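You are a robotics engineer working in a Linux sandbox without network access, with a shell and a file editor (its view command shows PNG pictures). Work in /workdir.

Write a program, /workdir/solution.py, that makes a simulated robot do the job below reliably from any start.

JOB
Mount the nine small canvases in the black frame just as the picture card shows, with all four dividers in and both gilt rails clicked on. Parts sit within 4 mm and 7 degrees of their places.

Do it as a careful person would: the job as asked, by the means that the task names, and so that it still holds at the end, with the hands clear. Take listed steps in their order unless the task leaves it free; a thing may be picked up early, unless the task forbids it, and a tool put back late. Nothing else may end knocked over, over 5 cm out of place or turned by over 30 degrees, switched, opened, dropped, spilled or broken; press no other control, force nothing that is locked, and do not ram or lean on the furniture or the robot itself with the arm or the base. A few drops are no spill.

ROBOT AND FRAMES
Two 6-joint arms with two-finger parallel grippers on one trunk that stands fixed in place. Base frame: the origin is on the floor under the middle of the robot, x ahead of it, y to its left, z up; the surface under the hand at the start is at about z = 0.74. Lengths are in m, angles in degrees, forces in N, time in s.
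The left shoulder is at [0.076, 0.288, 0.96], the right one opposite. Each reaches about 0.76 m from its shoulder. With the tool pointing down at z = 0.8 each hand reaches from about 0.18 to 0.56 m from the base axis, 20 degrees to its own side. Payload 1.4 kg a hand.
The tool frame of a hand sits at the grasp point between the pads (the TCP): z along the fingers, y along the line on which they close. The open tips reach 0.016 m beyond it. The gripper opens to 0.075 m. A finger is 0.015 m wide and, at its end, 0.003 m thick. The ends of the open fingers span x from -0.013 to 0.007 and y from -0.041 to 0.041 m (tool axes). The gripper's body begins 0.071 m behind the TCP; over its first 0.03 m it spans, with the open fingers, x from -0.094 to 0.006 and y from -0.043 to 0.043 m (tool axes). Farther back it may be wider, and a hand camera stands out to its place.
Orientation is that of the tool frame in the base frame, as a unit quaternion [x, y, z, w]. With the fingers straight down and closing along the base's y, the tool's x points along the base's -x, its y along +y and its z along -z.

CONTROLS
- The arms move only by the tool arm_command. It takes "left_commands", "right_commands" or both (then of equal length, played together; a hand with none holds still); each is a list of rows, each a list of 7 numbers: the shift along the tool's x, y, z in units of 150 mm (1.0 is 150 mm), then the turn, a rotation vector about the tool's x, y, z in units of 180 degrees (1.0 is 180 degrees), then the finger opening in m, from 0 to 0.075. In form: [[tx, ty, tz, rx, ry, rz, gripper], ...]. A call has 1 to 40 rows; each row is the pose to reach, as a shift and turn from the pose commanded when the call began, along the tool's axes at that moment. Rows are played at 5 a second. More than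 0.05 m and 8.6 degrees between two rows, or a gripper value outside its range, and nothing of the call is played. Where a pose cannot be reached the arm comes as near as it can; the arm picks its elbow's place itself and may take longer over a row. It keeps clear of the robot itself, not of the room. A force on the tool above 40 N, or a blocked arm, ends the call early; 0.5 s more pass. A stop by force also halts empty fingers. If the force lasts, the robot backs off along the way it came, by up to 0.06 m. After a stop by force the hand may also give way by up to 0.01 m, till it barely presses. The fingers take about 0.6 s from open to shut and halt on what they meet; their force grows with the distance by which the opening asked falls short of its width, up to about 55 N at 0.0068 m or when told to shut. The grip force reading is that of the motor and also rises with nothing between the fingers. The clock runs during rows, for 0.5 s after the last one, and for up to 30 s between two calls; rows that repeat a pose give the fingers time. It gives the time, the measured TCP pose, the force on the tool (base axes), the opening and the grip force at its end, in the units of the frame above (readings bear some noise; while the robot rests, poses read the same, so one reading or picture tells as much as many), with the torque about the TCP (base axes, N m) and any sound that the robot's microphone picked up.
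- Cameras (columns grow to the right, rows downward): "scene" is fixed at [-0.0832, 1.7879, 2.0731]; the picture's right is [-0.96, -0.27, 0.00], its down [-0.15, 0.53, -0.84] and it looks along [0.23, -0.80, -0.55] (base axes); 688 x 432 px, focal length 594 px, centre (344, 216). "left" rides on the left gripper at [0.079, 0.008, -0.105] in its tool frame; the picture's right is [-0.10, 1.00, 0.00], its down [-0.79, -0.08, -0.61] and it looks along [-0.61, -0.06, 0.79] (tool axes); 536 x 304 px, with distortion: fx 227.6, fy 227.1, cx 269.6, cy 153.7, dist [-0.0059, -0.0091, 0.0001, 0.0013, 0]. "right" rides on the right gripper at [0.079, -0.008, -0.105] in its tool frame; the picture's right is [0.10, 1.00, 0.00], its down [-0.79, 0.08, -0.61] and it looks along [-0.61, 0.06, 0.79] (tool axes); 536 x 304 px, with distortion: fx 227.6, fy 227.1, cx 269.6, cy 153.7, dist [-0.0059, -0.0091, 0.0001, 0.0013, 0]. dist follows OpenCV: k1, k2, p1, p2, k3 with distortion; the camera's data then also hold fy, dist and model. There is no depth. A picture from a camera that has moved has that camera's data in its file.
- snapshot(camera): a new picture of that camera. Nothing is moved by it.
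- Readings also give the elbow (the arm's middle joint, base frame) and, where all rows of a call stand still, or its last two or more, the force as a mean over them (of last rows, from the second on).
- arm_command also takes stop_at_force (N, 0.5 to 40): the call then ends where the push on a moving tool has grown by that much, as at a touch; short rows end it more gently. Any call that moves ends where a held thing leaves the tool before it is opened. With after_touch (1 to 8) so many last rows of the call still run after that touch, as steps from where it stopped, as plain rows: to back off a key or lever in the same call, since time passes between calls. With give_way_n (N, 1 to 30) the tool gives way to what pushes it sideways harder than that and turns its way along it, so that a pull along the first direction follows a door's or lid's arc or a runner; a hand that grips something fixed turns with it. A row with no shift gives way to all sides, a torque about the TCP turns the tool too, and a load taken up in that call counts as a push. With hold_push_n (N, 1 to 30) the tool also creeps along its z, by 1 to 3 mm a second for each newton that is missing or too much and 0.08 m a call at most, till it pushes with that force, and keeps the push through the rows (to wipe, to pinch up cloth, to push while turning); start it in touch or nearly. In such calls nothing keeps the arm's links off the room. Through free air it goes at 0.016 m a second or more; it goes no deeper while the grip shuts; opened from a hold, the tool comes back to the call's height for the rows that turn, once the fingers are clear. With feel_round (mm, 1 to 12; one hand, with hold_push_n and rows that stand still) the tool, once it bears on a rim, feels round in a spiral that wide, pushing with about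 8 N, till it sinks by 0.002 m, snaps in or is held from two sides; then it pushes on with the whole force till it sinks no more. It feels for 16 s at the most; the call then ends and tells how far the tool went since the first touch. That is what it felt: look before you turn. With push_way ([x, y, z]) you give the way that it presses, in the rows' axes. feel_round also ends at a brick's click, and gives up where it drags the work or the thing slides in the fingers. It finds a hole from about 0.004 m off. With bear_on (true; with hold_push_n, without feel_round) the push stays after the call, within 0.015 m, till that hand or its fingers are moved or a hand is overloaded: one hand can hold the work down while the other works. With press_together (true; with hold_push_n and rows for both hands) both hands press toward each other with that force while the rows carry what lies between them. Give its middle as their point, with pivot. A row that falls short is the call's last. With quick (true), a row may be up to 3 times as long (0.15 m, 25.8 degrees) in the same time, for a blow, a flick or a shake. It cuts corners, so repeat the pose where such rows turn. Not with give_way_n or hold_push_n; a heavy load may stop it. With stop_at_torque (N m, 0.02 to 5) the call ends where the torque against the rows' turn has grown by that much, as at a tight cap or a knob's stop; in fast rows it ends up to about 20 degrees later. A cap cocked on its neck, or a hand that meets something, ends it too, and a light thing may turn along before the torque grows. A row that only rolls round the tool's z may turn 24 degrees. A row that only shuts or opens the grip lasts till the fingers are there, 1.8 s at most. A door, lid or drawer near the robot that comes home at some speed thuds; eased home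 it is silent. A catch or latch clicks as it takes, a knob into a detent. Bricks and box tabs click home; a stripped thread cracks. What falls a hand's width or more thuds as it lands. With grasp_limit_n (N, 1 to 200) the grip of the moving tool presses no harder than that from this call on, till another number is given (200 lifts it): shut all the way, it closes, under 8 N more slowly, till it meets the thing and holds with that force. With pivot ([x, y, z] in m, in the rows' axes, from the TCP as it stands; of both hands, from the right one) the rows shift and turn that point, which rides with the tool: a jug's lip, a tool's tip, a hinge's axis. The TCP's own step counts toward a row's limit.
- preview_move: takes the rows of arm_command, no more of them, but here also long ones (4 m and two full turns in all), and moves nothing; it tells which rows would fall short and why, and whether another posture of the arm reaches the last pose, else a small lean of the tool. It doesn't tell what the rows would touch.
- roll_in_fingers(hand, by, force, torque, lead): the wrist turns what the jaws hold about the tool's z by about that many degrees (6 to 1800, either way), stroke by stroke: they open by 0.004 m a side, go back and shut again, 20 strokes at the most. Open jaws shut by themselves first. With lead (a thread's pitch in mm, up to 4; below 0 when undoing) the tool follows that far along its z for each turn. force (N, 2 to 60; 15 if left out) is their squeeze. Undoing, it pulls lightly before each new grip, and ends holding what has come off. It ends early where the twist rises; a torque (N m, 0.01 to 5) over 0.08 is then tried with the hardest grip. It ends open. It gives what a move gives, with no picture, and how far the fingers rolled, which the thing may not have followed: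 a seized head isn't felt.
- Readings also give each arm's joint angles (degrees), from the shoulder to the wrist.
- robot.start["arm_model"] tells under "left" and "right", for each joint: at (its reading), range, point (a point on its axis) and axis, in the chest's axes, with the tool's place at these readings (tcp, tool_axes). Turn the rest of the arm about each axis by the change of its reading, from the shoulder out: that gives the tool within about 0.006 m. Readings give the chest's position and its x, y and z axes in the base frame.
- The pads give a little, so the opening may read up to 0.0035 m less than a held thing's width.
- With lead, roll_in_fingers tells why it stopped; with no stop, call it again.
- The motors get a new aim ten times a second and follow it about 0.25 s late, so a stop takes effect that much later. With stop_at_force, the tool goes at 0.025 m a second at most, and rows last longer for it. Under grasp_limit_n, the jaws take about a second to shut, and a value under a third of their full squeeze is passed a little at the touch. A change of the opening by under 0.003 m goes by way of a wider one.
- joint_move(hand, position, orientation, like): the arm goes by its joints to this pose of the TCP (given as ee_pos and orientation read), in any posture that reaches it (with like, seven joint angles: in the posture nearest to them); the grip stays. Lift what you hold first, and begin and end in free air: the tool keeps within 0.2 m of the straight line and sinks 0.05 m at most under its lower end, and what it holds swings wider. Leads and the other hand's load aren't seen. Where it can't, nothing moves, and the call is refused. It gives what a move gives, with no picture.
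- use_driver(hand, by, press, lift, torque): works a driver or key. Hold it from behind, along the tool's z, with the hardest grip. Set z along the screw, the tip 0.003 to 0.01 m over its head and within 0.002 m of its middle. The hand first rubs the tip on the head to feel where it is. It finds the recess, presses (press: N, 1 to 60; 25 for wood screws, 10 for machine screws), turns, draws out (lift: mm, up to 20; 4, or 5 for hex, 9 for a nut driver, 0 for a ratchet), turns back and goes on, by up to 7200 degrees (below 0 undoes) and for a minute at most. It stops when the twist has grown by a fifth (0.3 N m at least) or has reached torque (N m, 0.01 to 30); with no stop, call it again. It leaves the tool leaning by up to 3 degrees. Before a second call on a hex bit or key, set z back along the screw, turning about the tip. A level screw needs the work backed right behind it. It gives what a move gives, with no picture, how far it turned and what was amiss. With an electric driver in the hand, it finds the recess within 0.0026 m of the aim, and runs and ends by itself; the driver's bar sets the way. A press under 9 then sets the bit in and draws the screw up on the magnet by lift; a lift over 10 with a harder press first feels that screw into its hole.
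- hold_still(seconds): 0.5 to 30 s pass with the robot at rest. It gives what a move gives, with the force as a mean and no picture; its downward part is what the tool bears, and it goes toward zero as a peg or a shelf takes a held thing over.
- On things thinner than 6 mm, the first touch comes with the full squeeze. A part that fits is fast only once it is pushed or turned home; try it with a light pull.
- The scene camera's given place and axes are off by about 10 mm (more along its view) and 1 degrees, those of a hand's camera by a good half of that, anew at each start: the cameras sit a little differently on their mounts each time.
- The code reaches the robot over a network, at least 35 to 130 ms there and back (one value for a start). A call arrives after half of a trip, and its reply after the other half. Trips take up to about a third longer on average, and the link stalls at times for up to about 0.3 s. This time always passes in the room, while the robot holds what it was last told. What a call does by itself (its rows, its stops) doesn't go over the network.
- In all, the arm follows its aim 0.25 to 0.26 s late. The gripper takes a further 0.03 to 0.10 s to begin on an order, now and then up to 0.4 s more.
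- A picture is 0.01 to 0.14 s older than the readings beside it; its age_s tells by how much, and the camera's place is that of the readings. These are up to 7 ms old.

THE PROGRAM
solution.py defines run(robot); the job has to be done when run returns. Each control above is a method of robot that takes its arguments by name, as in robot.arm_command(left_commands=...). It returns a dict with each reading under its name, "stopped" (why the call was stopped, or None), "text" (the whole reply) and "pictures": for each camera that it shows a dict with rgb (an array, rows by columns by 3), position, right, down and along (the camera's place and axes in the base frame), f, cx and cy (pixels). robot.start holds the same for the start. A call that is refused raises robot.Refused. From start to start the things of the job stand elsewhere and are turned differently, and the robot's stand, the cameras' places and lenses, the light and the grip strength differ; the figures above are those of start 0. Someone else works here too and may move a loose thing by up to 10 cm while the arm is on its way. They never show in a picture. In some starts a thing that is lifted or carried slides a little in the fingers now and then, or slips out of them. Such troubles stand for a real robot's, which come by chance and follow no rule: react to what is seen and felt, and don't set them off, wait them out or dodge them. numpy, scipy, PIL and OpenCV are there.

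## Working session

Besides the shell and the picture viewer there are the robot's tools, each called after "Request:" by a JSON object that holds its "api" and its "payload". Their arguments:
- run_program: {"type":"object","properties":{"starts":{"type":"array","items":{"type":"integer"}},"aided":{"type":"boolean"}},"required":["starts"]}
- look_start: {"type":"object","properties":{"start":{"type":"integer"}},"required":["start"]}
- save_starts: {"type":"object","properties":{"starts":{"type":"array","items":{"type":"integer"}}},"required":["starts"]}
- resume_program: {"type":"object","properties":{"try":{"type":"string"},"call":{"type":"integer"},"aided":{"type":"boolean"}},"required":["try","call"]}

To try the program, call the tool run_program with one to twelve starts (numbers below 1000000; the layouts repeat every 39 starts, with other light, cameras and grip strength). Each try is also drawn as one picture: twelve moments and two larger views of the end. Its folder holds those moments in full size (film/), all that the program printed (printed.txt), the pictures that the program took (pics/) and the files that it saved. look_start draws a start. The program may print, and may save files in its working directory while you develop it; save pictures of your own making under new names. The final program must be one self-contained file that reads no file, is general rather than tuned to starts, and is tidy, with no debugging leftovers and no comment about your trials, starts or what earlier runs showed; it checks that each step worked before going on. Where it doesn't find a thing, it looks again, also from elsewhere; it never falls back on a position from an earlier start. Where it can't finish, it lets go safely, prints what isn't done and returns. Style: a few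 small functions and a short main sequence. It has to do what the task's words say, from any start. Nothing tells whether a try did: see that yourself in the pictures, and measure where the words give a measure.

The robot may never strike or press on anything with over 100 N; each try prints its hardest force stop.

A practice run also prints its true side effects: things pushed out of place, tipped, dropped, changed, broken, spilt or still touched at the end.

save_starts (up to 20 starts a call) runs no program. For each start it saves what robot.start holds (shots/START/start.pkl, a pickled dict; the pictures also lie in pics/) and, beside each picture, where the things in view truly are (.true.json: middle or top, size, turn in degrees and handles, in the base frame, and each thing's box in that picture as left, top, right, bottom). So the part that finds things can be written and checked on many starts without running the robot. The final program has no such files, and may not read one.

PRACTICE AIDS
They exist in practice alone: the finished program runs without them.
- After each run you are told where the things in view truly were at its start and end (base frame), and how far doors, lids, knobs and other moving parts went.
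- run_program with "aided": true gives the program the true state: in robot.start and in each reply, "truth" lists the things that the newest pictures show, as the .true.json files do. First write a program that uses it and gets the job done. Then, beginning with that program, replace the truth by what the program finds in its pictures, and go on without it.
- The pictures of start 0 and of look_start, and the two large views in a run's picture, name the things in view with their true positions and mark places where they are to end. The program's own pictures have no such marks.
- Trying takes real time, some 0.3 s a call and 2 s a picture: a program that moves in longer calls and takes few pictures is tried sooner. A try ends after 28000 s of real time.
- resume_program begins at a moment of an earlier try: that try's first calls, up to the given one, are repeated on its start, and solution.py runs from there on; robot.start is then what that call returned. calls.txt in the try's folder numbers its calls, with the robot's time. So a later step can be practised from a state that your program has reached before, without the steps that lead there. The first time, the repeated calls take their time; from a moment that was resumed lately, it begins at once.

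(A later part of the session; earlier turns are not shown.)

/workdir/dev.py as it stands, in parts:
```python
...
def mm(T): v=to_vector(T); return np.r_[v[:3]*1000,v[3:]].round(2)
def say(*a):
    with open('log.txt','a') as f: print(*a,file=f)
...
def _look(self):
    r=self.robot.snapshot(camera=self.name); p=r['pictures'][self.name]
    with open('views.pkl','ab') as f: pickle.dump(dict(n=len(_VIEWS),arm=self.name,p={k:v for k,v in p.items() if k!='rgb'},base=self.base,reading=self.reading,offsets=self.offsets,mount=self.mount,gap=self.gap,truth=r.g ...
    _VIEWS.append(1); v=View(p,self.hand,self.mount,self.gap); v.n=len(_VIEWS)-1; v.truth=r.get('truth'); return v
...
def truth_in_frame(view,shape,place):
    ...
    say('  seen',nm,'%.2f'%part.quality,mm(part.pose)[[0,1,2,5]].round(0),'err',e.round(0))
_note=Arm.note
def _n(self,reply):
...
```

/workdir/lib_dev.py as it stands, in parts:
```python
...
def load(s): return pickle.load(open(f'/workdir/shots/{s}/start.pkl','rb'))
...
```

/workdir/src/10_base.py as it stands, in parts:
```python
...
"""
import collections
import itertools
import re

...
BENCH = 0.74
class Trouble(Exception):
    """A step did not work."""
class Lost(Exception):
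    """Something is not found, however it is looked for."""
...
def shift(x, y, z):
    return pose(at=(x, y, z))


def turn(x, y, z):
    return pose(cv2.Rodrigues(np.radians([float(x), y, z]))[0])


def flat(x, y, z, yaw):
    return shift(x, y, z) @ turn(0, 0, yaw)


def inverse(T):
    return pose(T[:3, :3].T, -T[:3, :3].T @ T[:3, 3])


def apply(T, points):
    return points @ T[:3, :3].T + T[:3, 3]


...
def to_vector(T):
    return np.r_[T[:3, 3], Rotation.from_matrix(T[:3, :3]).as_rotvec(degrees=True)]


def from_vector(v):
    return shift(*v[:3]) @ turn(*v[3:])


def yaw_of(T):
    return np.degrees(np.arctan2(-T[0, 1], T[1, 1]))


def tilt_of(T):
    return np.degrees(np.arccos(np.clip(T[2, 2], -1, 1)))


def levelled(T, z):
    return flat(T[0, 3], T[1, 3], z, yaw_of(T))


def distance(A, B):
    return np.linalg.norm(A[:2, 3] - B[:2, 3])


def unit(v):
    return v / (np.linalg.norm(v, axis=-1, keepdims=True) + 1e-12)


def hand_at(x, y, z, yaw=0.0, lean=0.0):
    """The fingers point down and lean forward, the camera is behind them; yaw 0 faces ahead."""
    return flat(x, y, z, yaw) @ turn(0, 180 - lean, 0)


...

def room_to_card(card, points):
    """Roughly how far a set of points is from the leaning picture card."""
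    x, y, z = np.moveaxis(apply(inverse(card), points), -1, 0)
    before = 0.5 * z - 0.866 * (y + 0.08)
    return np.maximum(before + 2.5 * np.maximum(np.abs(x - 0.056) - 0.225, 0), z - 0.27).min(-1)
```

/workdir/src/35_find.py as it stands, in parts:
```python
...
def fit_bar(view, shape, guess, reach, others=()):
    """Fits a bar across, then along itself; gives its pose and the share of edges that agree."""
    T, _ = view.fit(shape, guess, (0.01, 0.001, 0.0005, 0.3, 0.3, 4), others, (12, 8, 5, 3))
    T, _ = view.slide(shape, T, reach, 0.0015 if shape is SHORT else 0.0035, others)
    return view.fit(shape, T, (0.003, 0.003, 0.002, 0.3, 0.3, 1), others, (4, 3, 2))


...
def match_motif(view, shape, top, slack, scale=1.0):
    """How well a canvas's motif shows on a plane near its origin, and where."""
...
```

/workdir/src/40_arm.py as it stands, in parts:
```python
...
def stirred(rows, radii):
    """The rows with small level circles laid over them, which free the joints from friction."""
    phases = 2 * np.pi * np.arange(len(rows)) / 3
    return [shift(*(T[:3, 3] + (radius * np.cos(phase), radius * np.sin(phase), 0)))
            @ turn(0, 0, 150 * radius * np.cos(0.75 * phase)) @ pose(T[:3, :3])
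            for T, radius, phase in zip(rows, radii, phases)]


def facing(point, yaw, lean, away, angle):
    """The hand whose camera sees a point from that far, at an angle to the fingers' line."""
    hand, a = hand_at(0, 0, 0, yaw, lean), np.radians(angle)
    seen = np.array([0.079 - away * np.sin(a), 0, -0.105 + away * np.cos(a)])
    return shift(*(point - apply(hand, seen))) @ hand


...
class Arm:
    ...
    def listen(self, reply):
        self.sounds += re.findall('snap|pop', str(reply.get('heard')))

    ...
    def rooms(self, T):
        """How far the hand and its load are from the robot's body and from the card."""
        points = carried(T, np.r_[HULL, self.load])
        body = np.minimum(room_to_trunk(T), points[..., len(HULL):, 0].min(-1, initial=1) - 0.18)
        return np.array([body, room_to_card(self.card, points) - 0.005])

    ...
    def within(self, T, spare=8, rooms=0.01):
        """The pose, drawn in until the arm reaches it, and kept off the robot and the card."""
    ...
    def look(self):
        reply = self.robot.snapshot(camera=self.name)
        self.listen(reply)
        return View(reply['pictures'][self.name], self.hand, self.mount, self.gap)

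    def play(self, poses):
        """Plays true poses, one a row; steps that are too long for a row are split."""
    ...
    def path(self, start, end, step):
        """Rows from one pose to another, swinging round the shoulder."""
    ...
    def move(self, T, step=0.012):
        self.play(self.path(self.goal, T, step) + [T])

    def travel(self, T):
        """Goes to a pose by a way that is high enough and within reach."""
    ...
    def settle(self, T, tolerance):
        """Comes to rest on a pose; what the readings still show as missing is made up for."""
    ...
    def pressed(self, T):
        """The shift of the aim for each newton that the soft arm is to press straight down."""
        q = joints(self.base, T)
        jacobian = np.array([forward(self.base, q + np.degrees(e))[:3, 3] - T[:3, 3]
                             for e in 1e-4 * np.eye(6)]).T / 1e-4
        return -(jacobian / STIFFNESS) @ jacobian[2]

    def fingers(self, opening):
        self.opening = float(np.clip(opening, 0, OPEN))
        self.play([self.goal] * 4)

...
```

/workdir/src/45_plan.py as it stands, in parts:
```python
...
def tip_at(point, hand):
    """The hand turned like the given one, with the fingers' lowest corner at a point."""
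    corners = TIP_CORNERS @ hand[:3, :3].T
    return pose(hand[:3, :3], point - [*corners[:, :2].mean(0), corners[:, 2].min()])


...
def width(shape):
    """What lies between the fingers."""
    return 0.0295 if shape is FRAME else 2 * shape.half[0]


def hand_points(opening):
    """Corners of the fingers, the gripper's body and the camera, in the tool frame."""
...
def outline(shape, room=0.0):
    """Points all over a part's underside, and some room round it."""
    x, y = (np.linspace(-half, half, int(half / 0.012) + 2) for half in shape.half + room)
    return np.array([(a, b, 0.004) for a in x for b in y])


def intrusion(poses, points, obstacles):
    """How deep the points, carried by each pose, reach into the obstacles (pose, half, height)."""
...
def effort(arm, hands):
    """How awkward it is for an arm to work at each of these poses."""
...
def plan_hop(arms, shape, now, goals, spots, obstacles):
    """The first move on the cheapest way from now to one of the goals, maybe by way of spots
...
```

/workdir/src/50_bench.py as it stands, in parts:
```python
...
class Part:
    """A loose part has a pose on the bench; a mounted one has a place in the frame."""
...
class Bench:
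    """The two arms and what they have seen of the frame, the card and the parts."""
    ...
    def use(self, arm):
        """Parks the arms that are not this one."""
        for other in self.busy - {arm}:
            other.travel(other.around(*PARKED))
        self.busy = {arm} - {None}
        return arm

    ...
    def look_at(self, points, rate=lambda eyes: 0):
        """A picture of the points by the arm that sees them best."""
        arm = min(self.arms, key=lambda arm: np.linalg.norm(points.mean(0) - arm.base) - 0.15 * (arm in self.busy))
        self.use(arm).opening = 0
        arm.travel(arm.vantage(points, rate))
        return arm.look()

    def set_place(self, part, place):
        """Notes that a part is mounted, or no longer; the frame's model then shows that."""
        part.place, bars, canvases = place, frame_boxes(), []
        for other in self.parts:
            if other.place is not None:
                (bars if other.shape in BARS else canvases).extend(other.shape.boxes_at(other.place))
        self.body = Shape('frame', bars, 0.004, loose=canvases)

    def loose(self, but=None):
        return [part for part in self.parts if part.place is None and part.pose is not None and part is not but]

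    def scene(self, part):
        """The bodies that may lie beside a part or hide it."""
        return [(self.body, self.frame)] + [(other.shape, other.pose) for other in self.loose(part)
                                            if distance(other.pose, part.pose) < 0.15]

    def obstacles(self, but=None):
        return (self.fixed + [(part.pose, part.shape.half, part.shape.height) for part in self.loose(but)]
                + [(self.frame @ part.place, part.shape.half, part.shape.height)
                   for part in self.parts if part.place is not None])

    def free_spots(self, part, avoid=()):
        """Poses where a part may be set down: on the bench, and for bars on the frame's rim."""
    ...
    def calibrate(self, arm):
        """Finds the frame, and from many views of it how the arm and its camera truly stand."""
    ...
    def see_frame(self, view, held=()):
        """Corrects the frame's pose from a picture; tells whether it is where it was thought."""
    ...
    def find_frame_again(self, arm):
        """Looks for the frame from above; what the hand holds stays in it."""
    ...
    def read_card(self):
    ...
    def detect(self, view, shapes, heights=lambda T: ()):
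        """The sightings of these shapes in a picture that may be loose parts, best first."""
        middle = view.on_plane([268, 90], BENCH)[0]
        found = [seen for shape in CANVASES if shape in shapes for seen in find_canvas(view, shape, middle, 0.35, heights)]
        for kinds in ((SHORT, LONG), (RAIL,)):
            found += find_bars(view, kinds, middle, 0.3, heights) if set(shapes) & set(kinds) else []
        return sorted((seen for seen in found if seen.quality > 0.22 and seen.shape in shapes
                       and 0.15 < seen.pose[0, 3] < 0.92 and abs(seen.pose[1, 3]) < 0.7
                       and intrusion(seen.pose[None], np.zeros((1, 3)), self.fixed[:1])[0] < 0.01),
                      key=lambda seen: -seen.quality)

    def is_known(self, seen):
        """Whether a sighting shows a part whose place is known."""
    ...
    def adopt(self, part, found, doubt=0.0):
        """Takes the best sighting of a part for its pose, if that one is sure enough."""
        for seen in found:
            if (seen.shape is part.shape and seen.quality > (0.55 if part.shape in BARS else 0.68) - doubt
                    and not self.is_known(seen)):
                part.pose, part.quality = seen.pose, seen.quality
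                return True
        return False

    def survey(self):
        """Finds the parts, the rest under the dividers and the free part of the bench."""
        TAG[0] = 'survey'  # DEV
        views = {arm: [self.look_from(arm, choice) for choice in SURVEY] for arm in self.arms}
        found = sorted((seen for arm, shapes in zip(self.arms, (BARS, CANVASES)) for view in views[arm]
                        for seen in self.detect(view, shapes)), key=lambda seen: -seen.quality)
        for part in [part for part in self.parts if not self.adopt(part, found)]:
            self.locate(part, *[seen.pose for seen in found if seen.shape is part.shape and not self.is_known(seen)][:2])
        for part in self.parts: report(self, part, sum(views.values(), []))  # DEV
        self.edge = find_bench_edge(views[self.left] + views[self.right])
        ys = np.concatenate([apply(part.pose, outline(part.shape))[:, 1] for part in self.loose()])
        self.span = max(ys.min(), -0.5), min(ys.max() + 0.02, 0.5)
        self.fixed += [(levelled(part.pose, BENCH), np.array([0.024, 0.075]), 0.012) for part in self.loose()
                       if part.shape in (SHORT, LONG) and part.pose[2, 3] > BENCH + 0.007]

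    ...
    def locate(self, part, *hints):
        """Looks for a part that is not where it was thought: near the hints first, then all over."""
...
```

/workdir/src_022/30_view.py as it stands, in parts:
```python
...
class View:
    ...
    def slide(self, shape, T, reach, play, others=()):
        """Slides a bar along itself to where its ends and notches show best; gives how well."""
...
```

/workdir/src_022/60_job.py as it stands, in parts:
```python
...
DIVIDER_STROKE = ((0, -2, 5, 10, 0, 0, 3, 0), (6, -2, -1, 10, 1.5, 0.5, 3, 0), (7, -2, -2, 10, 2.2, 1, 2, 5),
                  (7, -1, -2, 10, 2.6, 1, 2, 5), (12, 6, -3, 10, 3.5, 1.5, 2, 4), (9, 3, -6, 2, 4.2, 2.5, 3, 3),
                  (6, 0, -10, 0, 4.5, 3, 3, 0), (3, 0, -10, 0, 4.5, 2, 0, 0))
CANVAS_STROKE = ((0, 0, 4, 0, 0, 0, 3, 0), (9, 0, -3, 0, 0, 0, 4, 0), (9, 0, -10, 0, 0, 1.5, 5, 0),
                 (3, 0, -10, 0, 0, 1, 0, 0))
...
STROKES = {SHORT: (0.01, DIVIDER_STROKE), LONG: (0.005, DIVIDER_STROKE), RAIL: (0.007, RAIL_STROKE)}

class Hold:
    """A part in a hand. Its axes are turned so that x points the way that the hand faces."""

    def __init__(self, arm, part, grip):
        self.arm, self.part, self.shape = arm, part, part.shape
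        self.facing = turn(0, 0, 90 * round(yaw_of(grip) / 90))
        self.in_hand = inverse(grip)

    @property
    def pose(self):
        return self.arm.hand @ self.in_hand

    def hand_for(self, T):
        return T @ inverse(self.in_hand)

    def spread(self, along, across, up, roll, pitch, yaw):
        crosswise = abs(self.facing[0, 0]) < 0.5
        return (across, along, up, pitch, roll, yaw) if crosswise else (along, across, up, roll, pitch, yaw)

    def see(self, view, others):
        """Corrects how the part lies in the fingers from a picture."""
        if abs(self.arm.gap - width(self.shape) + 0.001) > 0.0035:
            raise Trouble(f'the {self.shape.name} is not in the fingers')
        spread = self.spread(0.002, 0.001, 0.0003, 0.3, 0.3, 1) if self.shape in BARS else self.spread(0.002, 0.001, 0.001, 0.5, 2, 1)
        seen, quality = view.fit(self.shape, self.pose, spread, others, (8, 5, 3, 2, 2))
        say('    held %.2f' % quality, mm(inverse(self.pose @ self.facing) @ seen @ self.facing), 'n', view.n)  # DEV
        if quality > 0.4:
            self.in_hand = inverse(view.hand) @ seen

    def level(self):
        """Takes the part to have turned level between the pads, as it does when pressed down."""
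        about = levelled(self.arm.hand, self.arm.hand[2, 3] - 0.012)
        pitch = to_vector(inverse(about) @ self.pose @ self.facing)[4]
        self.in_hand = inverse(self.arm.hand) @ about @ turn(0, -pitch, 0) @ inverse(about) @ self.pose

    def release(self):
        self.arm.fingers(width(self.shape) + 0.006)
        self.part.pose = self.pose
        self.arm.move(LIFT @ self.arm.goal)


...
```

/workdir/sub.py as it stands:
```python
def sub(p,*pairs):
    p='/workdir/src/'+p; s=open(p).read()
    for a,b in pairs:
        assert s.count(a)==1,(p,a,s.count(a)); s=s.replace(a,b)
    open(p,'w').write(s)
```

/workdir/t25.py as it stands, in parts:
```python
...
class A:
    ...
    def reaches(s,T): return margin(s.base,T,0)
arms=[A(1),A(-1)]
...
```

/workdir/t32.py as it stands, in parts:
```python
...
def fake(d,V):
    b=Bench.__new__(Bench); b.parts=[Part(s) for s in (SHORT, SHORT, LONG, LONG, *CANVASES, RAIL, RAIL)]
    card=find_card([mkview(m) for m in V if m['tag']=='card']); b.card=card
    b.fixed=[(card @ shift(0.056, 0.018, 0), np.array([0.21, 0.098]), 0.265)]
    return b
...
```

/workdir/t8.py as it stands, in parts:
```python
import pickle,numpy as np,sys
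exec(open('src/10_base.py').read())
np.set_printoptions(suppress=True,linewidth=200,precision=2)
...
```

View /workdir/v/a.png

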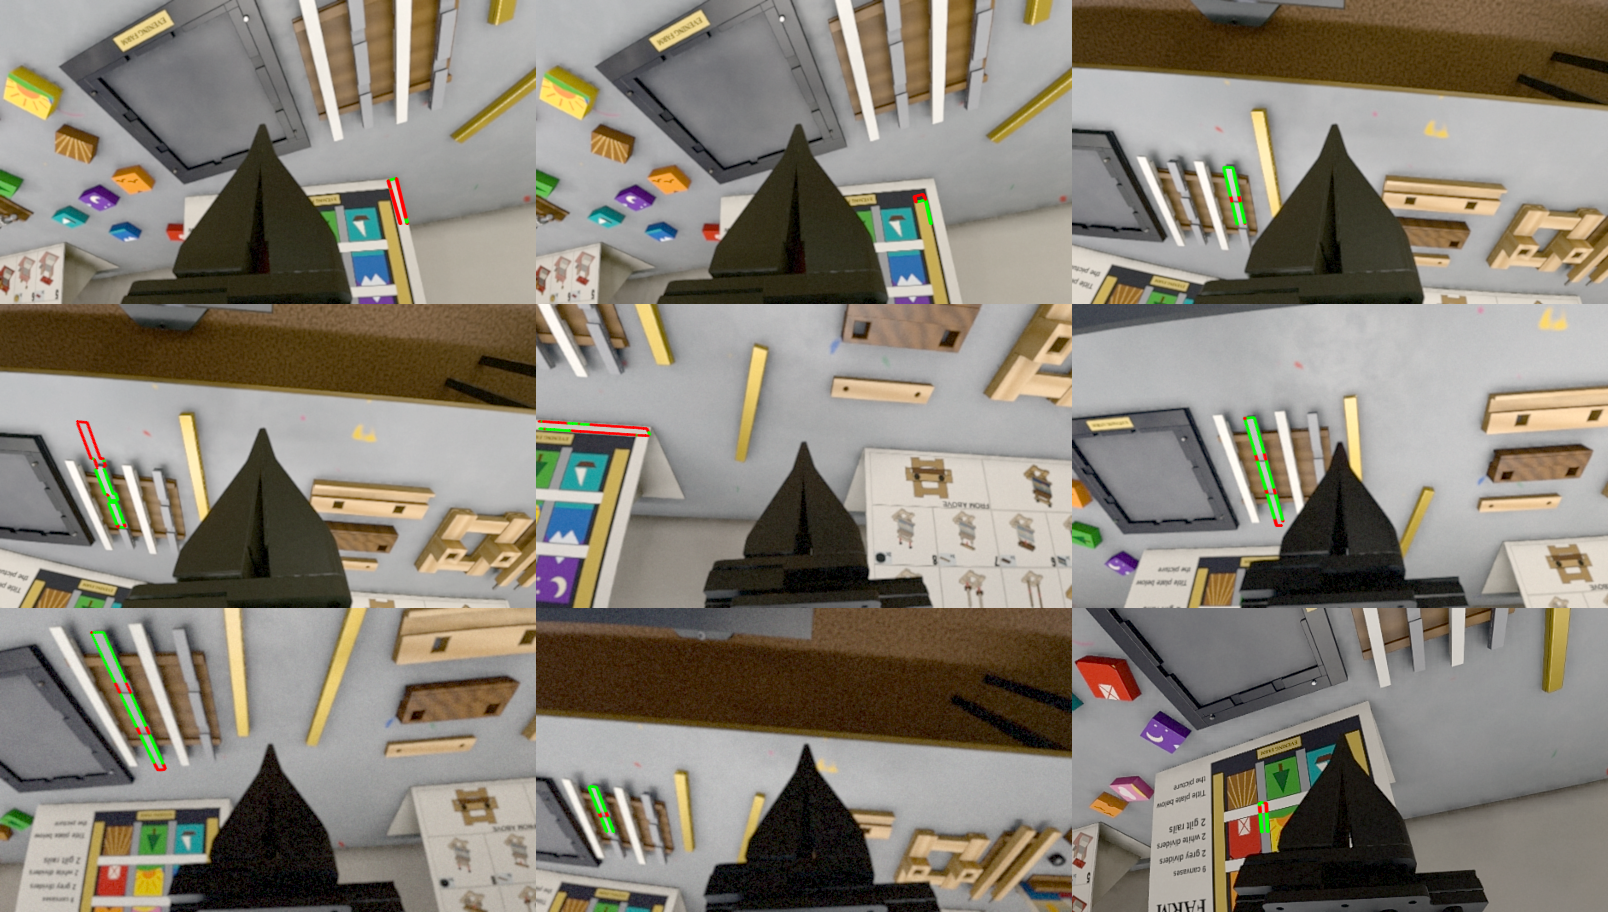

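```bash
cd /workdir; python3 - <<'E'
from sub import sub
sub('10_base.py',('def room_to_card(card, points):','def room_to_card(card, points, taper=2.5):'),('before + 2.5 *','before + taper *'))
sub('50_bench.py',('''and intrusion(seen.pose[None], np.zeros((1, 3)), self.fixed[:1])[0] < 0.01),''','''and room_to_card(self.left.card, np.linspace(seen.eye, seen.pose[:3, 3], 40), 50) > 0.017),'''),
('''        for part in [part for part in self.parts if not self.adopt(part, found)]:
            self.locate(part, *[seen.pose for seen in found if seen.shape is part.shape and not self.is_known(seen)][:2])
''','''        for seen in found:
            any(self.adopt(part, [seen]) for part in self.parts if part.pose is None)
        for part in self.parts:
            if part.pose is None:
                self.locate(part, *[seen.pose for seen in found if seen.shape is part.shape and not self.is_known(seen)][:2])
'''))
s=open('src/60_job.py').read()
head=s[:s.index('class Hold:')]
body='''class Hold:
    """A part in a hand. Its axes are turned so that x points the way that the hand faces."""

    def __init__(self, arm, part, grip):
        self.arm, self.part, self.shape = arm, part, part.shape
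        self.facing = turn(0, 0, 90 * round(yaw_of(grip) / 90))
        self.in_hand = inverse(grip)

    @property
    def pose(self):
        return self.arm.hand @ self.in_hand

    @property
    def gripped(self):
        return abs(self.arm.gap - width(self.shape) + 0.001) < 0.0035

    def hand_for(self, T):
        return T @ inverse(self.in_hand)

    def spread(self, along, across, up, roll, pitch, yaw):
        crosswise = abs(self.facing[0, 0]) < 0.5
        return (across, along, up, pitch, roll, yaw) if crosswise else (along, across, up, roll, pitch, yaw)

    def see(self, view, others):
        """Corrects how the part lies in the fingers from a picture."""
        if not self.gripped:
            raise Trouble(f'the {self.shape.name} is not in the fingers')
        spread = self.spread(0.002, 0.001, 0.0003, 0.3, 0.3, 1) if self.shape in BARS else self.spread(0.002, 0.001, 0.001, 0.5, 2, 1)
        seen, quality = view.fit(self.shape, self.pose, spread, others, (8, 5, 3, 2, 2))
        say('    held %.2f' % quality, mm(inverse(self.pose @ self.facing) @ seen @ self.facing), truth_of(view, self.shape, seen @ self.facing), 'n', view.n)  # DEV
        if quality > 0.4:
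            self.in_hand = inverse(view.hand) @ seen
        self.arm.load = apply(self.in_hand, outline(self.shape))

    def level(self):
        """Takes the part to have turned level between the pads, as it does when pressed down."""
        about = levelled(self.arm.hand, self.arm.hand[2, 3] - 0.012)
        pitch = to_vector(inverse(about) @ self.pose @ self.facing)[4]
        self.in_hand = inverse(self.arm.hand) @ about @ turn(0, -pitch, 0) @ inverse(about) @ self.pose


def release(bench):
    """Opens the fingers a little and lifts them off the part."""
    hold, bench.hold = bench.hold, None
    arm, hold.part.pose, hold.arm.load = hold.arm, hold.pose, np.zeros((0, 3))
    arm.fingers(max(width(hold.shape), arm.gap) + 0.006)
    say('    opened', bench.sounds[-2:]) if hold.shape is RAIL else 0  # DEV
    arm.move(arm.within(LIFT @ arm.goal, 0, -0.01))


def see_loose(bench, view, part):
    """Corrects a loose part's pose from close by; tells whether it was seen."""
    if part.shape in BARS:
        seen, quality = fit_bar(view, part.shape, part.pose, 0.004 if part.askew else 0.015, bench.scene(part))
    else:
        seen, quality = view.fit(part.shape, part.pose, (0.01, 0.01, 0.005, 0.5, 0.5, 4), bench.scene(part), (20, 14, 8, 5, 3, 2))
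        quality = min(quality, 0.4 + match_motif(view, part.shape, seen @ shift(0, 0, 0.022), 1)[0])
    say('    loose %.2f' % quality, mm(inverse(part.pose) @ seen), 'ends %.2f' % view.slide(part.shape, seen, 0.003, 0.0015, bench.scene(part))[1] if part.shape in BARS else '', truth_of(view, part.shape, seen), 'n', view.n)  # DEV
    trusted, part.just_found = part.just_found, False
    if quality > 0.5:
        part.pose = seen
    return quality > 0.5 or trusted


def pick(bench, arm, part, grip):
    """Takes a part and lifts it; tells whether it lay where it was thought."""
    TAG[0] = 'pick ' + part.shape.name  # DEV
    shape, planned = part.shape, part.pose
    grip = shift(0, 0, -0.0015 * min(part.misses, 3 if part.askew else 1)) @ grip
    openings = width(shape) + np.array([0.018, 0.012, 0.007])
    depths = [intrusion((planned @ grip)[None], hand_points(o), bench.obstacles(part))[0] for o in openings]
    bench.use(arm).opening = openings[np.argmin(np.maximum(depths, -0.003))]
    arm.travel(LIFT @ planned @ grip)
    if not see_loose(bench, arm.look(), part):
        bench.locate(part, planned)
        return False
    if np.abs(part.pose - planned)[:2, :2].max() > 0.15 or distance(part.pose, planned) > 0.015:
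        return False
    hold = Hold(arm, part, grip)
    for _ in range(2):
        arm.settle(levelled(part.pose, part.pose[2, 3]) @ grip, 0.0015)
        view = arm.look()
        seen, quality = view.fit(shape, part.pose, (0.003, 0.003, 0.002, 0.3, 0.3, 2), bench.scene(part), (6, 4, 2, 2))
        part.pose = seen if quality > 0.4 else part.pose
        miss = to_vector(inverse(hold.pose @ hold.facing) @ part.pose @ hold.facing)
        say('    at %.2f' % quality, mm(from_vector(miss)), truth_of(view, shape, part.pose), 'n', view.n)  # DEV
        if np.abs(miss[:3]).max() < 0.003:
            break
    hold.in_hand = inverse(grip) @ hold.facing @ from_vector(miss * [1, 0, 1, 0, 1, 0]) @ inverse(hold.facing)
    bench.hold = hold
    arm.fingers(0)
    say('    gap %.1f' % (arm.gap * 1000))  # DEV
    if hold.gripped:
        arm.move(LIFT @ arm.goal)
    part.misses += not hold.gripped
    hold.see(arm.look(), bench.scene(part))
    return True


def line_up(bench, place, tolerance):
    """Brings the held part to a pose in the frame by sight; tells whether the frame was there."""
    hold, arm = bench.hold, bench.hold.arm
    for attempt in range(4):
        view = arm.look()
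        if not bench.see_frame(view, [(hold.shape, hold.pose)]):
            return False
        hold.see(view, [(bench.body, bench.frame)])
        miss = to_vector(inverse(bench.frame @ place) @ hold.pose)
        say('   line up', attempt, mm(from_vector(miss)))  # DEV
        if np.hypot(*miss[:2]) < tolerance and abs(miss[2]) < 0.002 and abs(np.radians(miss[5])) * hold.shape.half[1] < tolerance:
            break
        arm.settle(hold.hand_for(bench.frame @ place), 0.6 * tolerance)
    return True


def best_spot(bench):
    """The free spot on the bench that the held part is most easily set down on."""
    hold = bench.hold
    spots = np.array([T for T in bench.free_spots(hold.part) if T[2, 3] < BENCH + 0.008])
    return spots[np.argmin(effort(hold.arm, hold.hand_for(spots)) + 5 * np.linalg.norm(spots[:, :3, 3] - hold.pose[:3, 3], axis=1))]


def set_down(bench, spot):
    """Sets the held part down on the bench or the frame's rim."""
    hold, arm = bench.hold, bench.hold.arm
    TAG[0] = 'set down ' + hold.shape.name  # DEV
    arm.travel(hold.hand_for(LIFT @ spot))
    if spot[2, 3] > BENCH + 0.008:
        place = inverse(bench.frame) @ spot
        if not line_up(bench, shift(0, 0, 0.008) @ place, 0.002):
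            bench.find_frame_again(arm)
            return set_down(bench, best_spot(bench))
        spot = bench.frame @ place
    else:
        arm.settle(hold.hand_for(shift(0, 0, 0.008) @ spot), 0.003)
    down = hold.hand_for(spot)
    arm.play(stirred(arm.path(arm.goal, shift(*2 * arm.pressed(down)) @ down, 0.002), [0.003] * 20) + [shift(*arm.pressed(down)) @ down] * 2)
    say('   set down', mm(inverse(spot) @ hold.pose))  # DEV
    too_high = hold.pose[2, 3] > spot[2, 3] + 0.008
    release(bench)
    hold.part.pose, hold.part.askew = levelled(hold.part.pose, spot[2, 3]), False
    if too_high:
        bench.fixed.append((levelled(spot, BENCH), np.array([0.01, 0.01]), 0.005))
        bench.locate(hold.part, spot)


def clicked(bench):
    return bench.sounds[-1:] == ['snap']


def insert(bench, place):
    """Lines the held part up with its place and works it in; tells whether it went down."""
    hold, arm = bench.hold, bench.hold.arm
    TAG[0] = 'insert ' + hold.shape.name  # DEV
    rim, keys = STROKES.get(hold.shape, (0.01, CANVAS_STROKE))
    rows = np.concatenate([np.linspace(a[1:], b[1:], b[0] + 1)[:-1] for a, b in zip(keys, keys[1:])])
    wall = np.sign(apply(inverse(bench.frame @ place @ hold.facing), arm.base)[1])
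    pivot = shift((inverse(hold.in_hand @ hold.facing))[0, 3], wall * hold.shape.half[0], 0.005 * (hold.shape is LONG))
    way = [place @ hold.facing @ shift(sweep / 1000 * np.sin(k * 0.9), wall * across / 1000, max(rim + height / 1000, 0))
           @ pivot @ turn(-wall * roll, pitch, 0) @ inverse(pivot) @ inverse(hold.facing)
           for k, (across, height, roll, pitch, _, _, sweep) in enumerate(rows)]
    arm.travel(hold.hand_for(LIFT @ bench.frame @ place))
    bench.sounds.clear()
    for attempt in range(2 if keys is DIVIDER_STROKE else 3):
        if attempt:
            arm.move(hold.hand_for(shift(0, 0, 0.006) @ bench.frame @ way[0]))
        if not line_up(bench, way[0], 0.0007):
            arm.move(LIFT @ arm.goal)
            bench.find_frame_again(arm)
            return False
        give = arm.pressed(arm.hand)
        hands = [shift(*push * give) @ hold.hand_for(bench.frame @ T) for T, push in zip(way, rows[:, 4])]
        arm.play(stirred(hands, rows[:, 5] / 1000 * (1 + attempt / 2)))
        hold.level()
        view = arm.look()
        bench.see_frame(view, [(hold.shape, hold.pose)])
        miss = to_vector(inverse(bench.frame @ place @ hold.facing) @ hold.pose @ hold.facing)
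        say('   stroke', attempt, mm(from_vector(miss)), bench.sounds, truth_in_frame(view, hold.shape, place), 'n', view.n)  # DEV
        if miss[2] < 0.45 * rim or (hold.shape is RAIL and 'snap' in bench.sounds):
            return True
    arm.move(LIFT @ arm.goal)
    return False


def press_home(bench, arm, place, grip):
    """Presses on a rail with the shut fingers until it clicks."""
    TAG[0] = 'press'  # DEV
    for push in (8, 14):
        if clicked(bench):
            return
        arm.fingers(0)
        bench.see_frame(arm.look(), [(RAIL, bench.frame @ place)])
        top = shift(0, 0, 0.008) @ bench.frame @ place @ grip
        arm.settle(shift(0, 0, 0.008) @ top, 0.002)
        forces = np.r_[np.linspace(0, push, 12), [push] * 4, np.linspace(push, 0, 4)]
        arm.play(stirred([shift(*force * arm.pressed(top)) @ top for force in forces], [0.002] * 20))
        say('   pressed', push, bench.sounds, mm(inverse(top) @ arm.hand))  # DEV
        arm.move(LIFT @ top)


def side_views(bench, place, points):
    """Two pictures of a place in the frame from either side, each with the frame's pose in it."""
    views = []
    for side in (1, -1):
        across = (bench.frame @ place)[:3, 0] * side
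        view = bench.look_at(apply(bench.frame @ place, points), lambda eyes: 4 * np.abs(unit(eyes) @ across - 0.5))
        if not bench.see_frame(view):
            bench.find_frame_again(*bench.busy)
            view = bench.look_at(apply(bench.frame @ place, points), lambda eyes: 4 * np.abs(unit(eyes) @ across - 0.5))
            bench.see_frame(view)
        views.append((view, bench.frame))
    return views


def sits(bench, shape, place, views):
    """Whether a part sits in its place. An end that lies too high shows off to either side."""
    ends = np.array([(0, y, shape.height) for y in (-shape.half[1], shape.half[1])])
    offsets, slopes, qualities = [], [], []
    for view, frame in views:
        seat = frame @ place
        seen, quality = view.fit(shape, seat, (0.004, 0.003, 0.0001, 0.05, 0.05, 3), [(bench.body, frame)], (8, 5, 3, 2))
        points = apply(inverse(seat) @ seen, ends)
        rays = apply(inverse(seat), view.camera[:3, 3]) - points
        motif = match_motif(view, shape, seen @ shift(0, 0, 0.022), 1)[0] if shape in CANVASES else 1
        offsets, slopes, qualities = offsets + [points - ends], slopes + [rays / rays[:, 2:]], qualities + [(quality, motif)]
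    apart, parallax = (slopes[0] - slopes[1])[:, 0], (offsets[1] - offsets[0])[:, 0]
    heights = parallax * apart / (apart ** 2 + 0.05)
    off = np.mean(offsets, 0) + np.mean(slopes, 0) * heights[:, None]
    say('   sits', shape.name, np.ravel(qualities), 'apart %.2f' % apart.mean(), 'off', np.ravel(off * 1000).round(1), truth_in_frame(view, shape, place), 'n', view.n)  # DEV
    return (np.min(qualities, 0)[0] > 0.35 and np.max(qualities, 0)[1] > 0.45 and heights.max() < 0.003
            and np.abs(off[:, 0]).max() < 0.0033 and abs(off[:, 1].mean()) < 0.0038)


def confirm(bench, part, place):
    """Looks whether a part sits in its place, and notes it as mounted or as lying askew."""
    TAG[0] = 'check ' + part.shape.name  # DEV
    good = sits(bench, part.shape, place, side_views(bench, place, outline(part.shape, 0.015)))
    if good or (part.shape is RAIL and clicked(bench)):
        bench.set_place(part, place)
    else:
        part.pose, part.askew = bench.frame @ shift(0, 0, 0.002) @ place, True


def fetch(bench, part):
    """Draws a canvas that is too far to grasp nearer, with the shut fingers on its top."""
    TAG[0] = 'fetch ' + part.shape.name  # DEV
    arm = min(bench.arms, key=lambda arm: np.linalg.norm(part.pose[:3, 3] - arm.base))
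    if not see_loose(bench, bench.look_at(apply(part.pose, outline(part.shape, 0.03))), part):
        return bench.locate(part, part.pose)
    bench.use(arm).opening = 0
    out = (part.pose[:3, 3] - arm.base) * [1, 1, 0]
    bearing, length = np.degrees(np.arctan2(out[1], out[0])), min(np.linalg.norm(out) - 0.53, 0.1)
    top = part.pose[:3, 3] + (0, 0, part.shape.height) - 0.006 * unit(out)
    hands = np.array([tip_at(top, hand_at(0, 0, 0, bearing, lean) @ turn(0, 0, roll))
                      for lean in range(20, 71, 5) for roll in (90, -90)])
    depth = intrusion(hands, hand_points(0)[-12:], bench.obstacles(part) + [(flat(0, 0, BENCH, 0), 9, 0.02)])
    cost = (np.maximum(12 - np.minimum(arm.reaches(hands), arm.reaches(LIFT @ hands)), 0) + 100 * (depth > 0)
            + 500 * np.maximum(0.01 - arm.rooms(hands)[1], 0) + np.arange(len(hands)) / 20)
    hand = hands[cost.argmin()]
    say('   fetch', mm(part.pose), cost.min(), cost.argmin(), arm.reaches(hand), arm.rooms(hand))  # DEV
    arm.travel(LIFT @ hand)
    arm.settle(shift(0, 0, 0.008) @ hand, 0.003)
    start, end = (shift(*2 * arm.pressed(T)) @ T for T in (hand, shift(*-length * unit(out)) @ hand))
    arm.play(arm.path(arm.goal, start, 0.006) + [start] * 2 + arm.path(start, end, 0.006) + [end] * 2)
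    arm.move(LIFT @ shift(*-length * unit(out)) @ hand)
    bench.locate(part, shift(*-length * unit(out)) @ part.pose)


def open_places(bench, part):
    """The places in the frame that are open for a part."""
    taken = [other.place for other in bench.parts if other.place is not None and other.shape is part.shape]
    return [place @ turn(0, 0, yaw) for place in bench.places[part.shape] for yaw in ((0, 180) if part.shape in BARS else (0,))
            if all(distance(place, other) > 0.01 for other in taken)]


def plan(bench, part, targets, spots):
    frame = [(bench.frame, FRAME.half, FRAME.height)] if part.pose[2, 3] < BENCH + 0.004 else []
    return plan_hop(bench.arms, part.shape, part.pose, targets, spots, bench.obstacles(part) + frame)


def advance(bench, part):
    """Moves a part once: into its place, or to where it can be taken better."""
    spots, places = bench.free_spots(part), open_places(bench, part)
    cost, arm, grip, target, final = plan(bench, part, *(spots, []) if part.askew else ([bench.frame @ T for T in places], spots))
    say('%.0f' % max(a.reply['time_s'] for a in bench.arms), 'PLAN', part.shape.name, '%.1f' % cost, arm.name, 'side %.0f lean %.0f' % (yaw_of(grip), 180 - tilt_of(grip)), mm(part.pose)[[0, 1, 2, 5]].round(), mm(target)[[0, 1, 2, 5]].round(), final and not part.askew)  # DEV
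    place = min(places, key=lambda T: np.abs(bench.frame @ T - target).sum())
    if cost > 16 and part.shape in CANVASES and min(np.linalg.norm((part.pose[:3, 3] - arm.base)[:2]) for arm in bench.arms) > 0.6:
        fetch(bench, part)
    elif cost == np.inf:
        raise Lost(f'no way is found to move a {part.shape.name}')
    elif not pick(bench, arm, part, grip):
        return
    elif part.askew or not final:
        set_down(bench, target)
    elif not insert(bench, place):
        set_down(bench, best_spot(bench))
    else:
        release(bench)
        if part.shape is RAIL:
            press_home(bench, arm, place, grip)
        confirm(bench, part, place)


def let_go(bench):
    """After trouble: sets down what is still held, and lifts the empty hand."""
    if bench.hold and bench.hold.gripped and bench.hold.pose[2, 3] > BENCH + 0.03:
        with contextlib.suppress(Trouble):
            set_down(bench, best_spot(bench))
    with contextlib.suppress(Trouble):
        if bench.hold:
            release(bench)
    for arm in bench.busy:
        with contextlib.suppress(Trouble):
            arm.move(arm.within(shift(0, 0, max(BENCH + 0.1 - arm.hand[2, 3], 0)) @ arm.hand))


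def mount(bench, part):
    """Brings one part into its place, in as many moves and attempts as it takes."""
    checkpoint(bench, part)  # DEV
    hints = []
    for _ in range(16):
        try:
            if hints:
                bench.locate(part, *hints)
            hints = []
            advance(bench, part)
        except Trouble as trouble:
            say('  TROUBLE', trouble)  # DEV
            hints = [bench.hold.pose] if bench.hold else hints
            let_go(bench)
            hints = hints or [bench.frame if part.pose is None else part.pose]
        if part.place is not None:
            return
    raise Lost(f'a {part.shape.name} does not go into its place')


def way_for_frame(bench):
    """The way that the frame is best slid along, or None, and the parts that lie in that way."""
    frame, ideal = bench.frame, max(0.38, bench.edge + 0.11)

    def awkward(T):
        return ((T[0, 3] - ideal) / (0.025 if T[0, 3] < ideal else 0.04)) ** 2 + abs(T[1, 3] + 0.01) / 0.1

    options = [(awkward(frame) - 1, None, [])]
    for x, y in itertools.product(ideal + np.array([-0.02, -0.01, 0, 0.02, 0.05]), np.arange(-0.06, 0.061, 0.02)):
        way = np.array([shift(share * (x - frame[0, 3]), share * y, 0) @ frame for share in np.linspace(0.3, 1, 5)])
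        blocking = [part for part in bench.loose() if part.pose[2, 3] < BENCH + 0.007
                    and intrusion(way, outline(FRAME), [(part.pose, part.shape.half, part.shape.height)]).max() > -0.008]
        if intrusion(way, outline(FRAME), bench.fixed).max() < -0.008:
            options.append((awkward(way[-1]) + 0.7 * len(blocking), way, blocking))
    return min(options, key=lambda option: option[0])[1:]


def slide_frame(bench, target):
    """Grips the frame's rim and slides the frame to a target."""
    TAG[0] = 'draw frame'  # DEV
    cost, arm, grip, _, _ = plan_hop(bench.arms, FRAME, bench.frame, [target], [], bench.obstacles())
    say('   slide %.1f' % cost, arm.name, mm(grip))  # DEV
    if cost == np.inf:
        return
    bench.use(arm).opening, planned = width(FRAME) + 0.014, bench.frame
    arm.travel(LIFT @ planned @ grip)
    if bench.see_frame(arm.look()) and distance(bench.frame, planned) < 0.02:
        arm.settle(levelled(bench.frame, bench.frame[2, 3]) @ grip, 0.002)
        arm.fingers(0)
        in_hand = inverse(arm.hand) @ bench.frame
        try:
            arm.play([shift(*share * (target - planned)[:3, 3]) @ arm.goal for share in [*np.linspace(0, 1, 25), 1, 1]])
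        finally:
            arm.fingers(width(FRAME) + 0.014)
            bench.frame = levelled(arm.hand @ in_hand, BENCH)
            arm.move(LIFT @ arm.goal)
    if not bench.see_frame(arm.look()):
        bench.find_frame_again(arm)


def draw_frame_near(bench):
    """Brings the frame to where both arms work well, after clearing its way."""
    for _ in range(12):
        way, blocking = way_for_frame(bench)
        if way is None:
            return
        say('DRAW', mm(bench.frame), mm(way[-1]), [part.shape.name for part in blocking])  # DEV
        part = min(blocking, key=lambda part: part.pose[1, 3], default=None)
        try:
            if part:
                _, arm, grip, spot, _ = plan(bench, part, bench.free_spots(part, way), [])
                if pick(bench, arm, part, grip):
                    set_down(bench, spot)
            else:
                slide_frame(bench, way[-1])
        except Trouble as trouble:
            say('  TROUBLE', trouble)  # DEV
            let_go(bench)
            if part:
                bench.locate(part, part.pose)


def next_part(bench):
    """Grey dividers first, then white ones, the canvases from near to far, and the rails last."""
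    def rank(part):
        return {SHORT: 0, LONG: 1, RAIL: 4}.get(part.shape) if part.shape in BARS else 2 + np.linalg.norm(part.pose[:3, 3] - bench.right.base)
    return min(bench.loose(), key=rank, default=None)


def inspect(bench):
    """Looks once more at all the canvases and rails; those that do not sit count as loose again."""
    TAG[0] = 'inspect'  # DEV
    views = side_views(bench, pose(), outline(FRAME)[::7])
    for part in bench.parts:
        if part.shape not in (SHORT, LONG):
            place = part.place
            bench.set_place(part, None)
            if sits(bench, part.shape, place, views):
                bench.set_place(part, place)
            else:
                confirm(bench, part, place)


def prepare(bench):
    for arm in bench.arms:
        bench.calibrate(arm)
    bench.read_card()
    bench.survey()


def assemble(bench):
    for _ in range(3):
        while bench.loose():
            if not any(part.place is not None for part in bench.parts if part.shape in CANVASES):
                draw_frame_near(bench)
            mount(bench, next_part(bench))
        inspect(bench)
        if not bench.loose():
            return


def run(robot):
    bench = Bench(robot)
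    try:
        prepare(bench)
        assemble(bench)
    except (Trouble, Lost, robot.Refused) as reason:
        print('Stopped:', reason)
        let_go(bench)
    with contextlib.suppress(Trouble):
        bench.use(None)
    missing = [part.shape.name for part in bench.parts if part.place is None]
    print('Not mounted: ' + ', '.join(missing) if missing else 'All parts are mounted.')
'''
open('src/60_job.py','w').write(head+body)
sub('10_base.py',('import collections\n','import collections\nimport contextlib\n'))
d=open('dev.py').read()
a=d.index('_note=Arm.note')
d=d[:a]+'''def truth_of(view,shape,T):
    if not getattr(view,'truth',None): return ''
    nm={SHORT:'short divider',LONG:'long divider'}.get(shape,shape.name)
    ts=[t for t in view.truth if t['name']==nm]
    if not ts: return 'T?'
    t=min(ts,key=lambda t:np.linalg.norm(t['centre']-T[:3,3]))
    d=apply(inverse(T),np.array(t['centre']))*1000-[0,0,shape.height*500]
    return 'T(%.0f %.0f %.0f tilt %.0f/%.0f)'%(*d,t['tilt'],tilt_of(T))
_note=Arm.note
def _n(self,reply):
    _note(self,reply)
    t=[l for l in reply.get('text','').split('\\n') if l.strip() and not l.startswith(('left','right','time','chest','stops so far'))]
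    if t and reply is not self.robot.start: say('   TEXT',self.name,' | '.join(t)[:400])
    if reply['time_s']>CAP[0]: CAP[0]=1e9; raise Lost('dev time cap')
Arm.note=_n
CAP=[2000]; RESUME=[None]
class Counted:
    def __init__(s,r,n=0): s.r=r; s.n=n; s.start=r.start; s.Refused=r.Refused
    def __getattr__(s,k):
        def f(**a): s.n+=1; return getattr(s.r,k)(**a)
        return f
SHAPES={s.name:s for s in (FRAME,*BARS,*CANVASES)}
def checkpoint(bench,part=None):
    class P(pickle.Pickler):
        def persistent_id(s,o):
            if isinstance(o,Shape): return ('shape',o.name)
            if isinstance(o,Arm): return ('arm',bench.arms.index(o))
            if isinstance(o,Part): return ('part',bench.parts.index(o))
            if isinstance(o,Counted): return ('robot',0)
    n=bench.left.robot.n
    with open('state_%d.pkl'%n,'wb') as f: P(f).dump((bench.__dict__,[dict(a.__dict__,reply={k:v for k,v in a.reply.items() if k!='pictures'}) for a in bench.arms],[p.__dict__ for p in bench.parts]))
    say('CHECKPOINT',n,part and part.shape.name)
def restore(robot,path):
    b=Bench.__new__(Bench); arms=[Arm.__new__(Arm) for _ in range(2)]; parts=[Part(RAIL) for _ in range(15)]
    class U(pickle.Unpickler):
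        def persistent_load(s,p): return {'shape':SHAPES,'arm':arms,'part':parts,'robot':[robot]}[p[0]][p[1]]
    d,A,Ps=U(open(path,'rb')).load(); b.__dict__.update(d)
    for o,x in zip(arms+parts,A+Ps): o.__dict__.update(x)
    b.set_place(parts[0],parts[0].place); return b
_run=run
def run(robot):
    import traceback
    global Bench,prepare
    robot=Counted(robot)
    try:
        if RESUME[0]:
            robot.n=int(RESUME[0].split('_')[-1][:-4]); b=restore(robot,'/workdir/runs/'+RESUME[0]); Bench=lambda r:b; prepare=lambda b:0
        _run(robot)
    except Exception: say(traceback.format_exc()); print('FAILED',traceback.format_exc()[-300:])
    say('END cpu %.0f calls %d'%(time.process_time(),robot.n))
'''
d=d.replace("r=self.robot.snapshot(camera=self.name); p=r['pictures'][self.name]","r=self.robot.snapshot(camera=self.name); p=r['pictures'][self.name]; self.listen(r)\n    if r.get('heard'): say('   HEARD in snapshot',r['heard'])")
open('dev.py','w').write(d)
t=open('t32.py').read().replace("b.card=card","b.card=card; b.left=type('A',(),dict(card=card))")
open('t32.py','w').write(t)
E
python3 t32.py '022_*'; cat t25.py | head -50
```

```text
runs/022_start0 [ 771.   66. -102.] 10s 0.93/4 0.90/4 1.00/3 0.88/4 0.97/6 0.97/3 0.89/4 0.93/7 0.93/4 0.85/6 0.93/7 0.92/4 0.92/4 1.00/6 0.90/6 FALSE [('grey ', 0.53), ('sun c', 0.42), ('sun c', 0.37), ('bird ', 0.32), ('field', 0.32)]
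runs/022_start23 [650.  63. -90.] 11s 0.94/2 0.92/2 1.00/2 1.00/2 0.95/9 0.99/7 0.88/1 0.96/5 0.93/2 0.93/3 0.93/7 0.96/3 0.84/6 1.00/1 0.98/5 FALSE [('sun c', 0.31), ('bird ', 0.31), ('field', 0.31), ('bird ', 0.31), ('sun c', 0.31)]
runs/022_start3 [802.   2. -92.] 11s 0.93/4 0.90/5 1.00/5 1.00/6 0.97/7 0.98/5 0.83/5 0.93/7 0.93/5 0.94/6 0.94/8 0.86/11 MISS field canvas['0.32/6', '0.30/26', '0.30/311', '0.29/11'] 1.00/3 0.99/3 FALSE [('sun c', 0.33), ('bird ', 0.32), ('bird ', 0.3), ('bird ', 0.3), ('field', 0.3)]
runs/022_start7 [581. -58. -88.] 11s 0.95/6 0.94/7 1.00/8 0.99/7 0.96/5 0.98/5 0.92/5 0.97/3 0.93/6 0.95/2 0.93/2 0.89/6 0.90/5 1.00/5 1.00/8 FALSE [('sun c', 0.35), ('bird ', 0.32), ('field', 0.32), ('bird ', 0.32), ('sun c', 0.32)]
exec(open('dev.py').read())
from lib_dev import alltruth
import sys
class A:
    def __init__(s,side): s.side=side; s.base=np.array([.06,.3*side,.96]); s.name='LR'[side<0]
    def reaches(s,T): return margin(s.base,T,0)
arms=[A(1),A(-1)]
PL={SHORT:[flat(x,0,.006,0) for x in(-.033,.033)],LONG:[flat(0,y,.006,90) for y in(-.033,.033)],RAIL:[flat(x,0,.016,0) for x in(-.107,.107)]}
def sim(s,XT,XMAX):
    tr=alltruth(s); F=tpose([t for t in tr if 'frame' in t['name']][0]); edge=.295 if s in(3,30) else .185; parts=[]; fixed=[]
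    for t in tr:
        sh={'short divider':SHORT,'long divider':LONG,'gilt rail':RAIL}.get(t['name']) or next((c for c in CANVASES if c.name==t['name']),None)
        if sh: parts.append([sh,tpose(t),False])
        if sh in(SHORT,LONG): fixed.append((levelled(tpose(t),BENCH),np.array([.022,.07]),.012))
    out=''
    def obst(me): return fixed+[(F,FRAME.half,.016)]+[(p[1],p[0].half,p[0].height) for p in parts if p is not me]
    def spots(p,extra=[]):
        sh=p[0]; P=np.array([flat(x,y,BENCH,yaw_of(F)+yaw) for x in np.arange(max(edge+.04,.24),.52,.028) for y in np.arange(-.46,.44,.04) for yaw in (range(0,180,15) if sh in BARS else range(0,360,30))])
        corners=np.einsum('nij,kj->nki',P[:,:3,:3],outline(sh))+P[:,None,:3,3]
        ok=(intrusion(P,outline(sh,.018),obst(p)+extra)<0)&(corners[...,0].min(1)>edge+.01)&(abs(corners[...,1]).max(1)<.5)
        return list(P[ok])+([F@flat(0,y,.016,90) for y in(-.111,.111)] if sh in BARS else [])
    if F[0,3]>XMAX:
        opts=[]
        for dy in np.arange(-.06,.061,.02):
            d=np.array([max(XT,edge+.1)-F[0,3],dy,0]); S=np.array([shift(*(d*k))@F for k in np.linspace(.3,1,5)]); pts=outline(FRAME,.008)
            bl=[p for p in parts if intrusion(S,pts,[(p[1],p[0].half,p[0].height)]).max()>0 and p[1][2,3]<BENCH+.005]
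            opts.append((len(bl)+abs(F[1,3]+dy+.01)/.04+100*(intrusion(S,pts,fixed).max()>0),dy,bl,S))
        c,dy,bl,S=min(opts,key=lambda o:o[0]); out+='pull %.2f>%.2f y%.2f c%.0f '%(F[0,3],S[-1][0,3],S[-1][1,3],c)
        for p in bl:
            sp=spots(p,[(T,FRAME.half,.016) for T in S]); c,arm,G,T,done=plan_hop(arms,p[0],p[1],sp,[],obst(p)); out+='clr%.0f '%c; p[1]=T
        F=S[-1]
    else: out+='F %.2f %.2f '%(F[0,3],F[1,3])
    free={k:list(v) for k,v in PL.items()}; hops=0; worst=0
    order=[p for sh in(SHORT,LONG) for p in parts if p[0] is sh]+sorted([p for p in parts if p[0] in CANVASES],key=lambda p:np.hypot(p[1][0,3]-.06,p[1][1,3]+.3))+[p for p in parts if p[0] is RAIL]
    for p in order:
        sh=p[0]; places=free[sh] if sh in BARS else [flat(*CELLS[CANVASES.index(sh)],.006,0)]
        goals=[F@P@turn(0,0,a) for P in places for a in((0,180) if sh in BARS else(0,))]; w=''
        for k in range(5):
            c,arm,G,T,done=plan_hop(arms,sh,p[1],goals,spots(p),obst(p))
            if k==0 and (c>16 and np.hypot(*(p[1][:2,3]-arms[1].base[:2]))>.6):
                d=(arms[1].base-p[1][:3,3])*[1,1,0]; p[1]=shift(*(unit(d)*(np.linalg.norm(d)-.52)))@p[1]; w+='f'; continue
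            if not np.isfinite(c): w+='!!'; break
            w+=arm.name+'%d'%round(180-tilt_of(G))+('*' if c>14 else ''); p[1]=T; hops+=1
            if done:
                worst=max(worst,effort(arm,T@G))
                if sh in BARS: free[sh]=[P for P in places if distance(F@P,T)>.01]
                break
        out+=w+' '
    return out,hops,worst
if __name__=='__main__':
```

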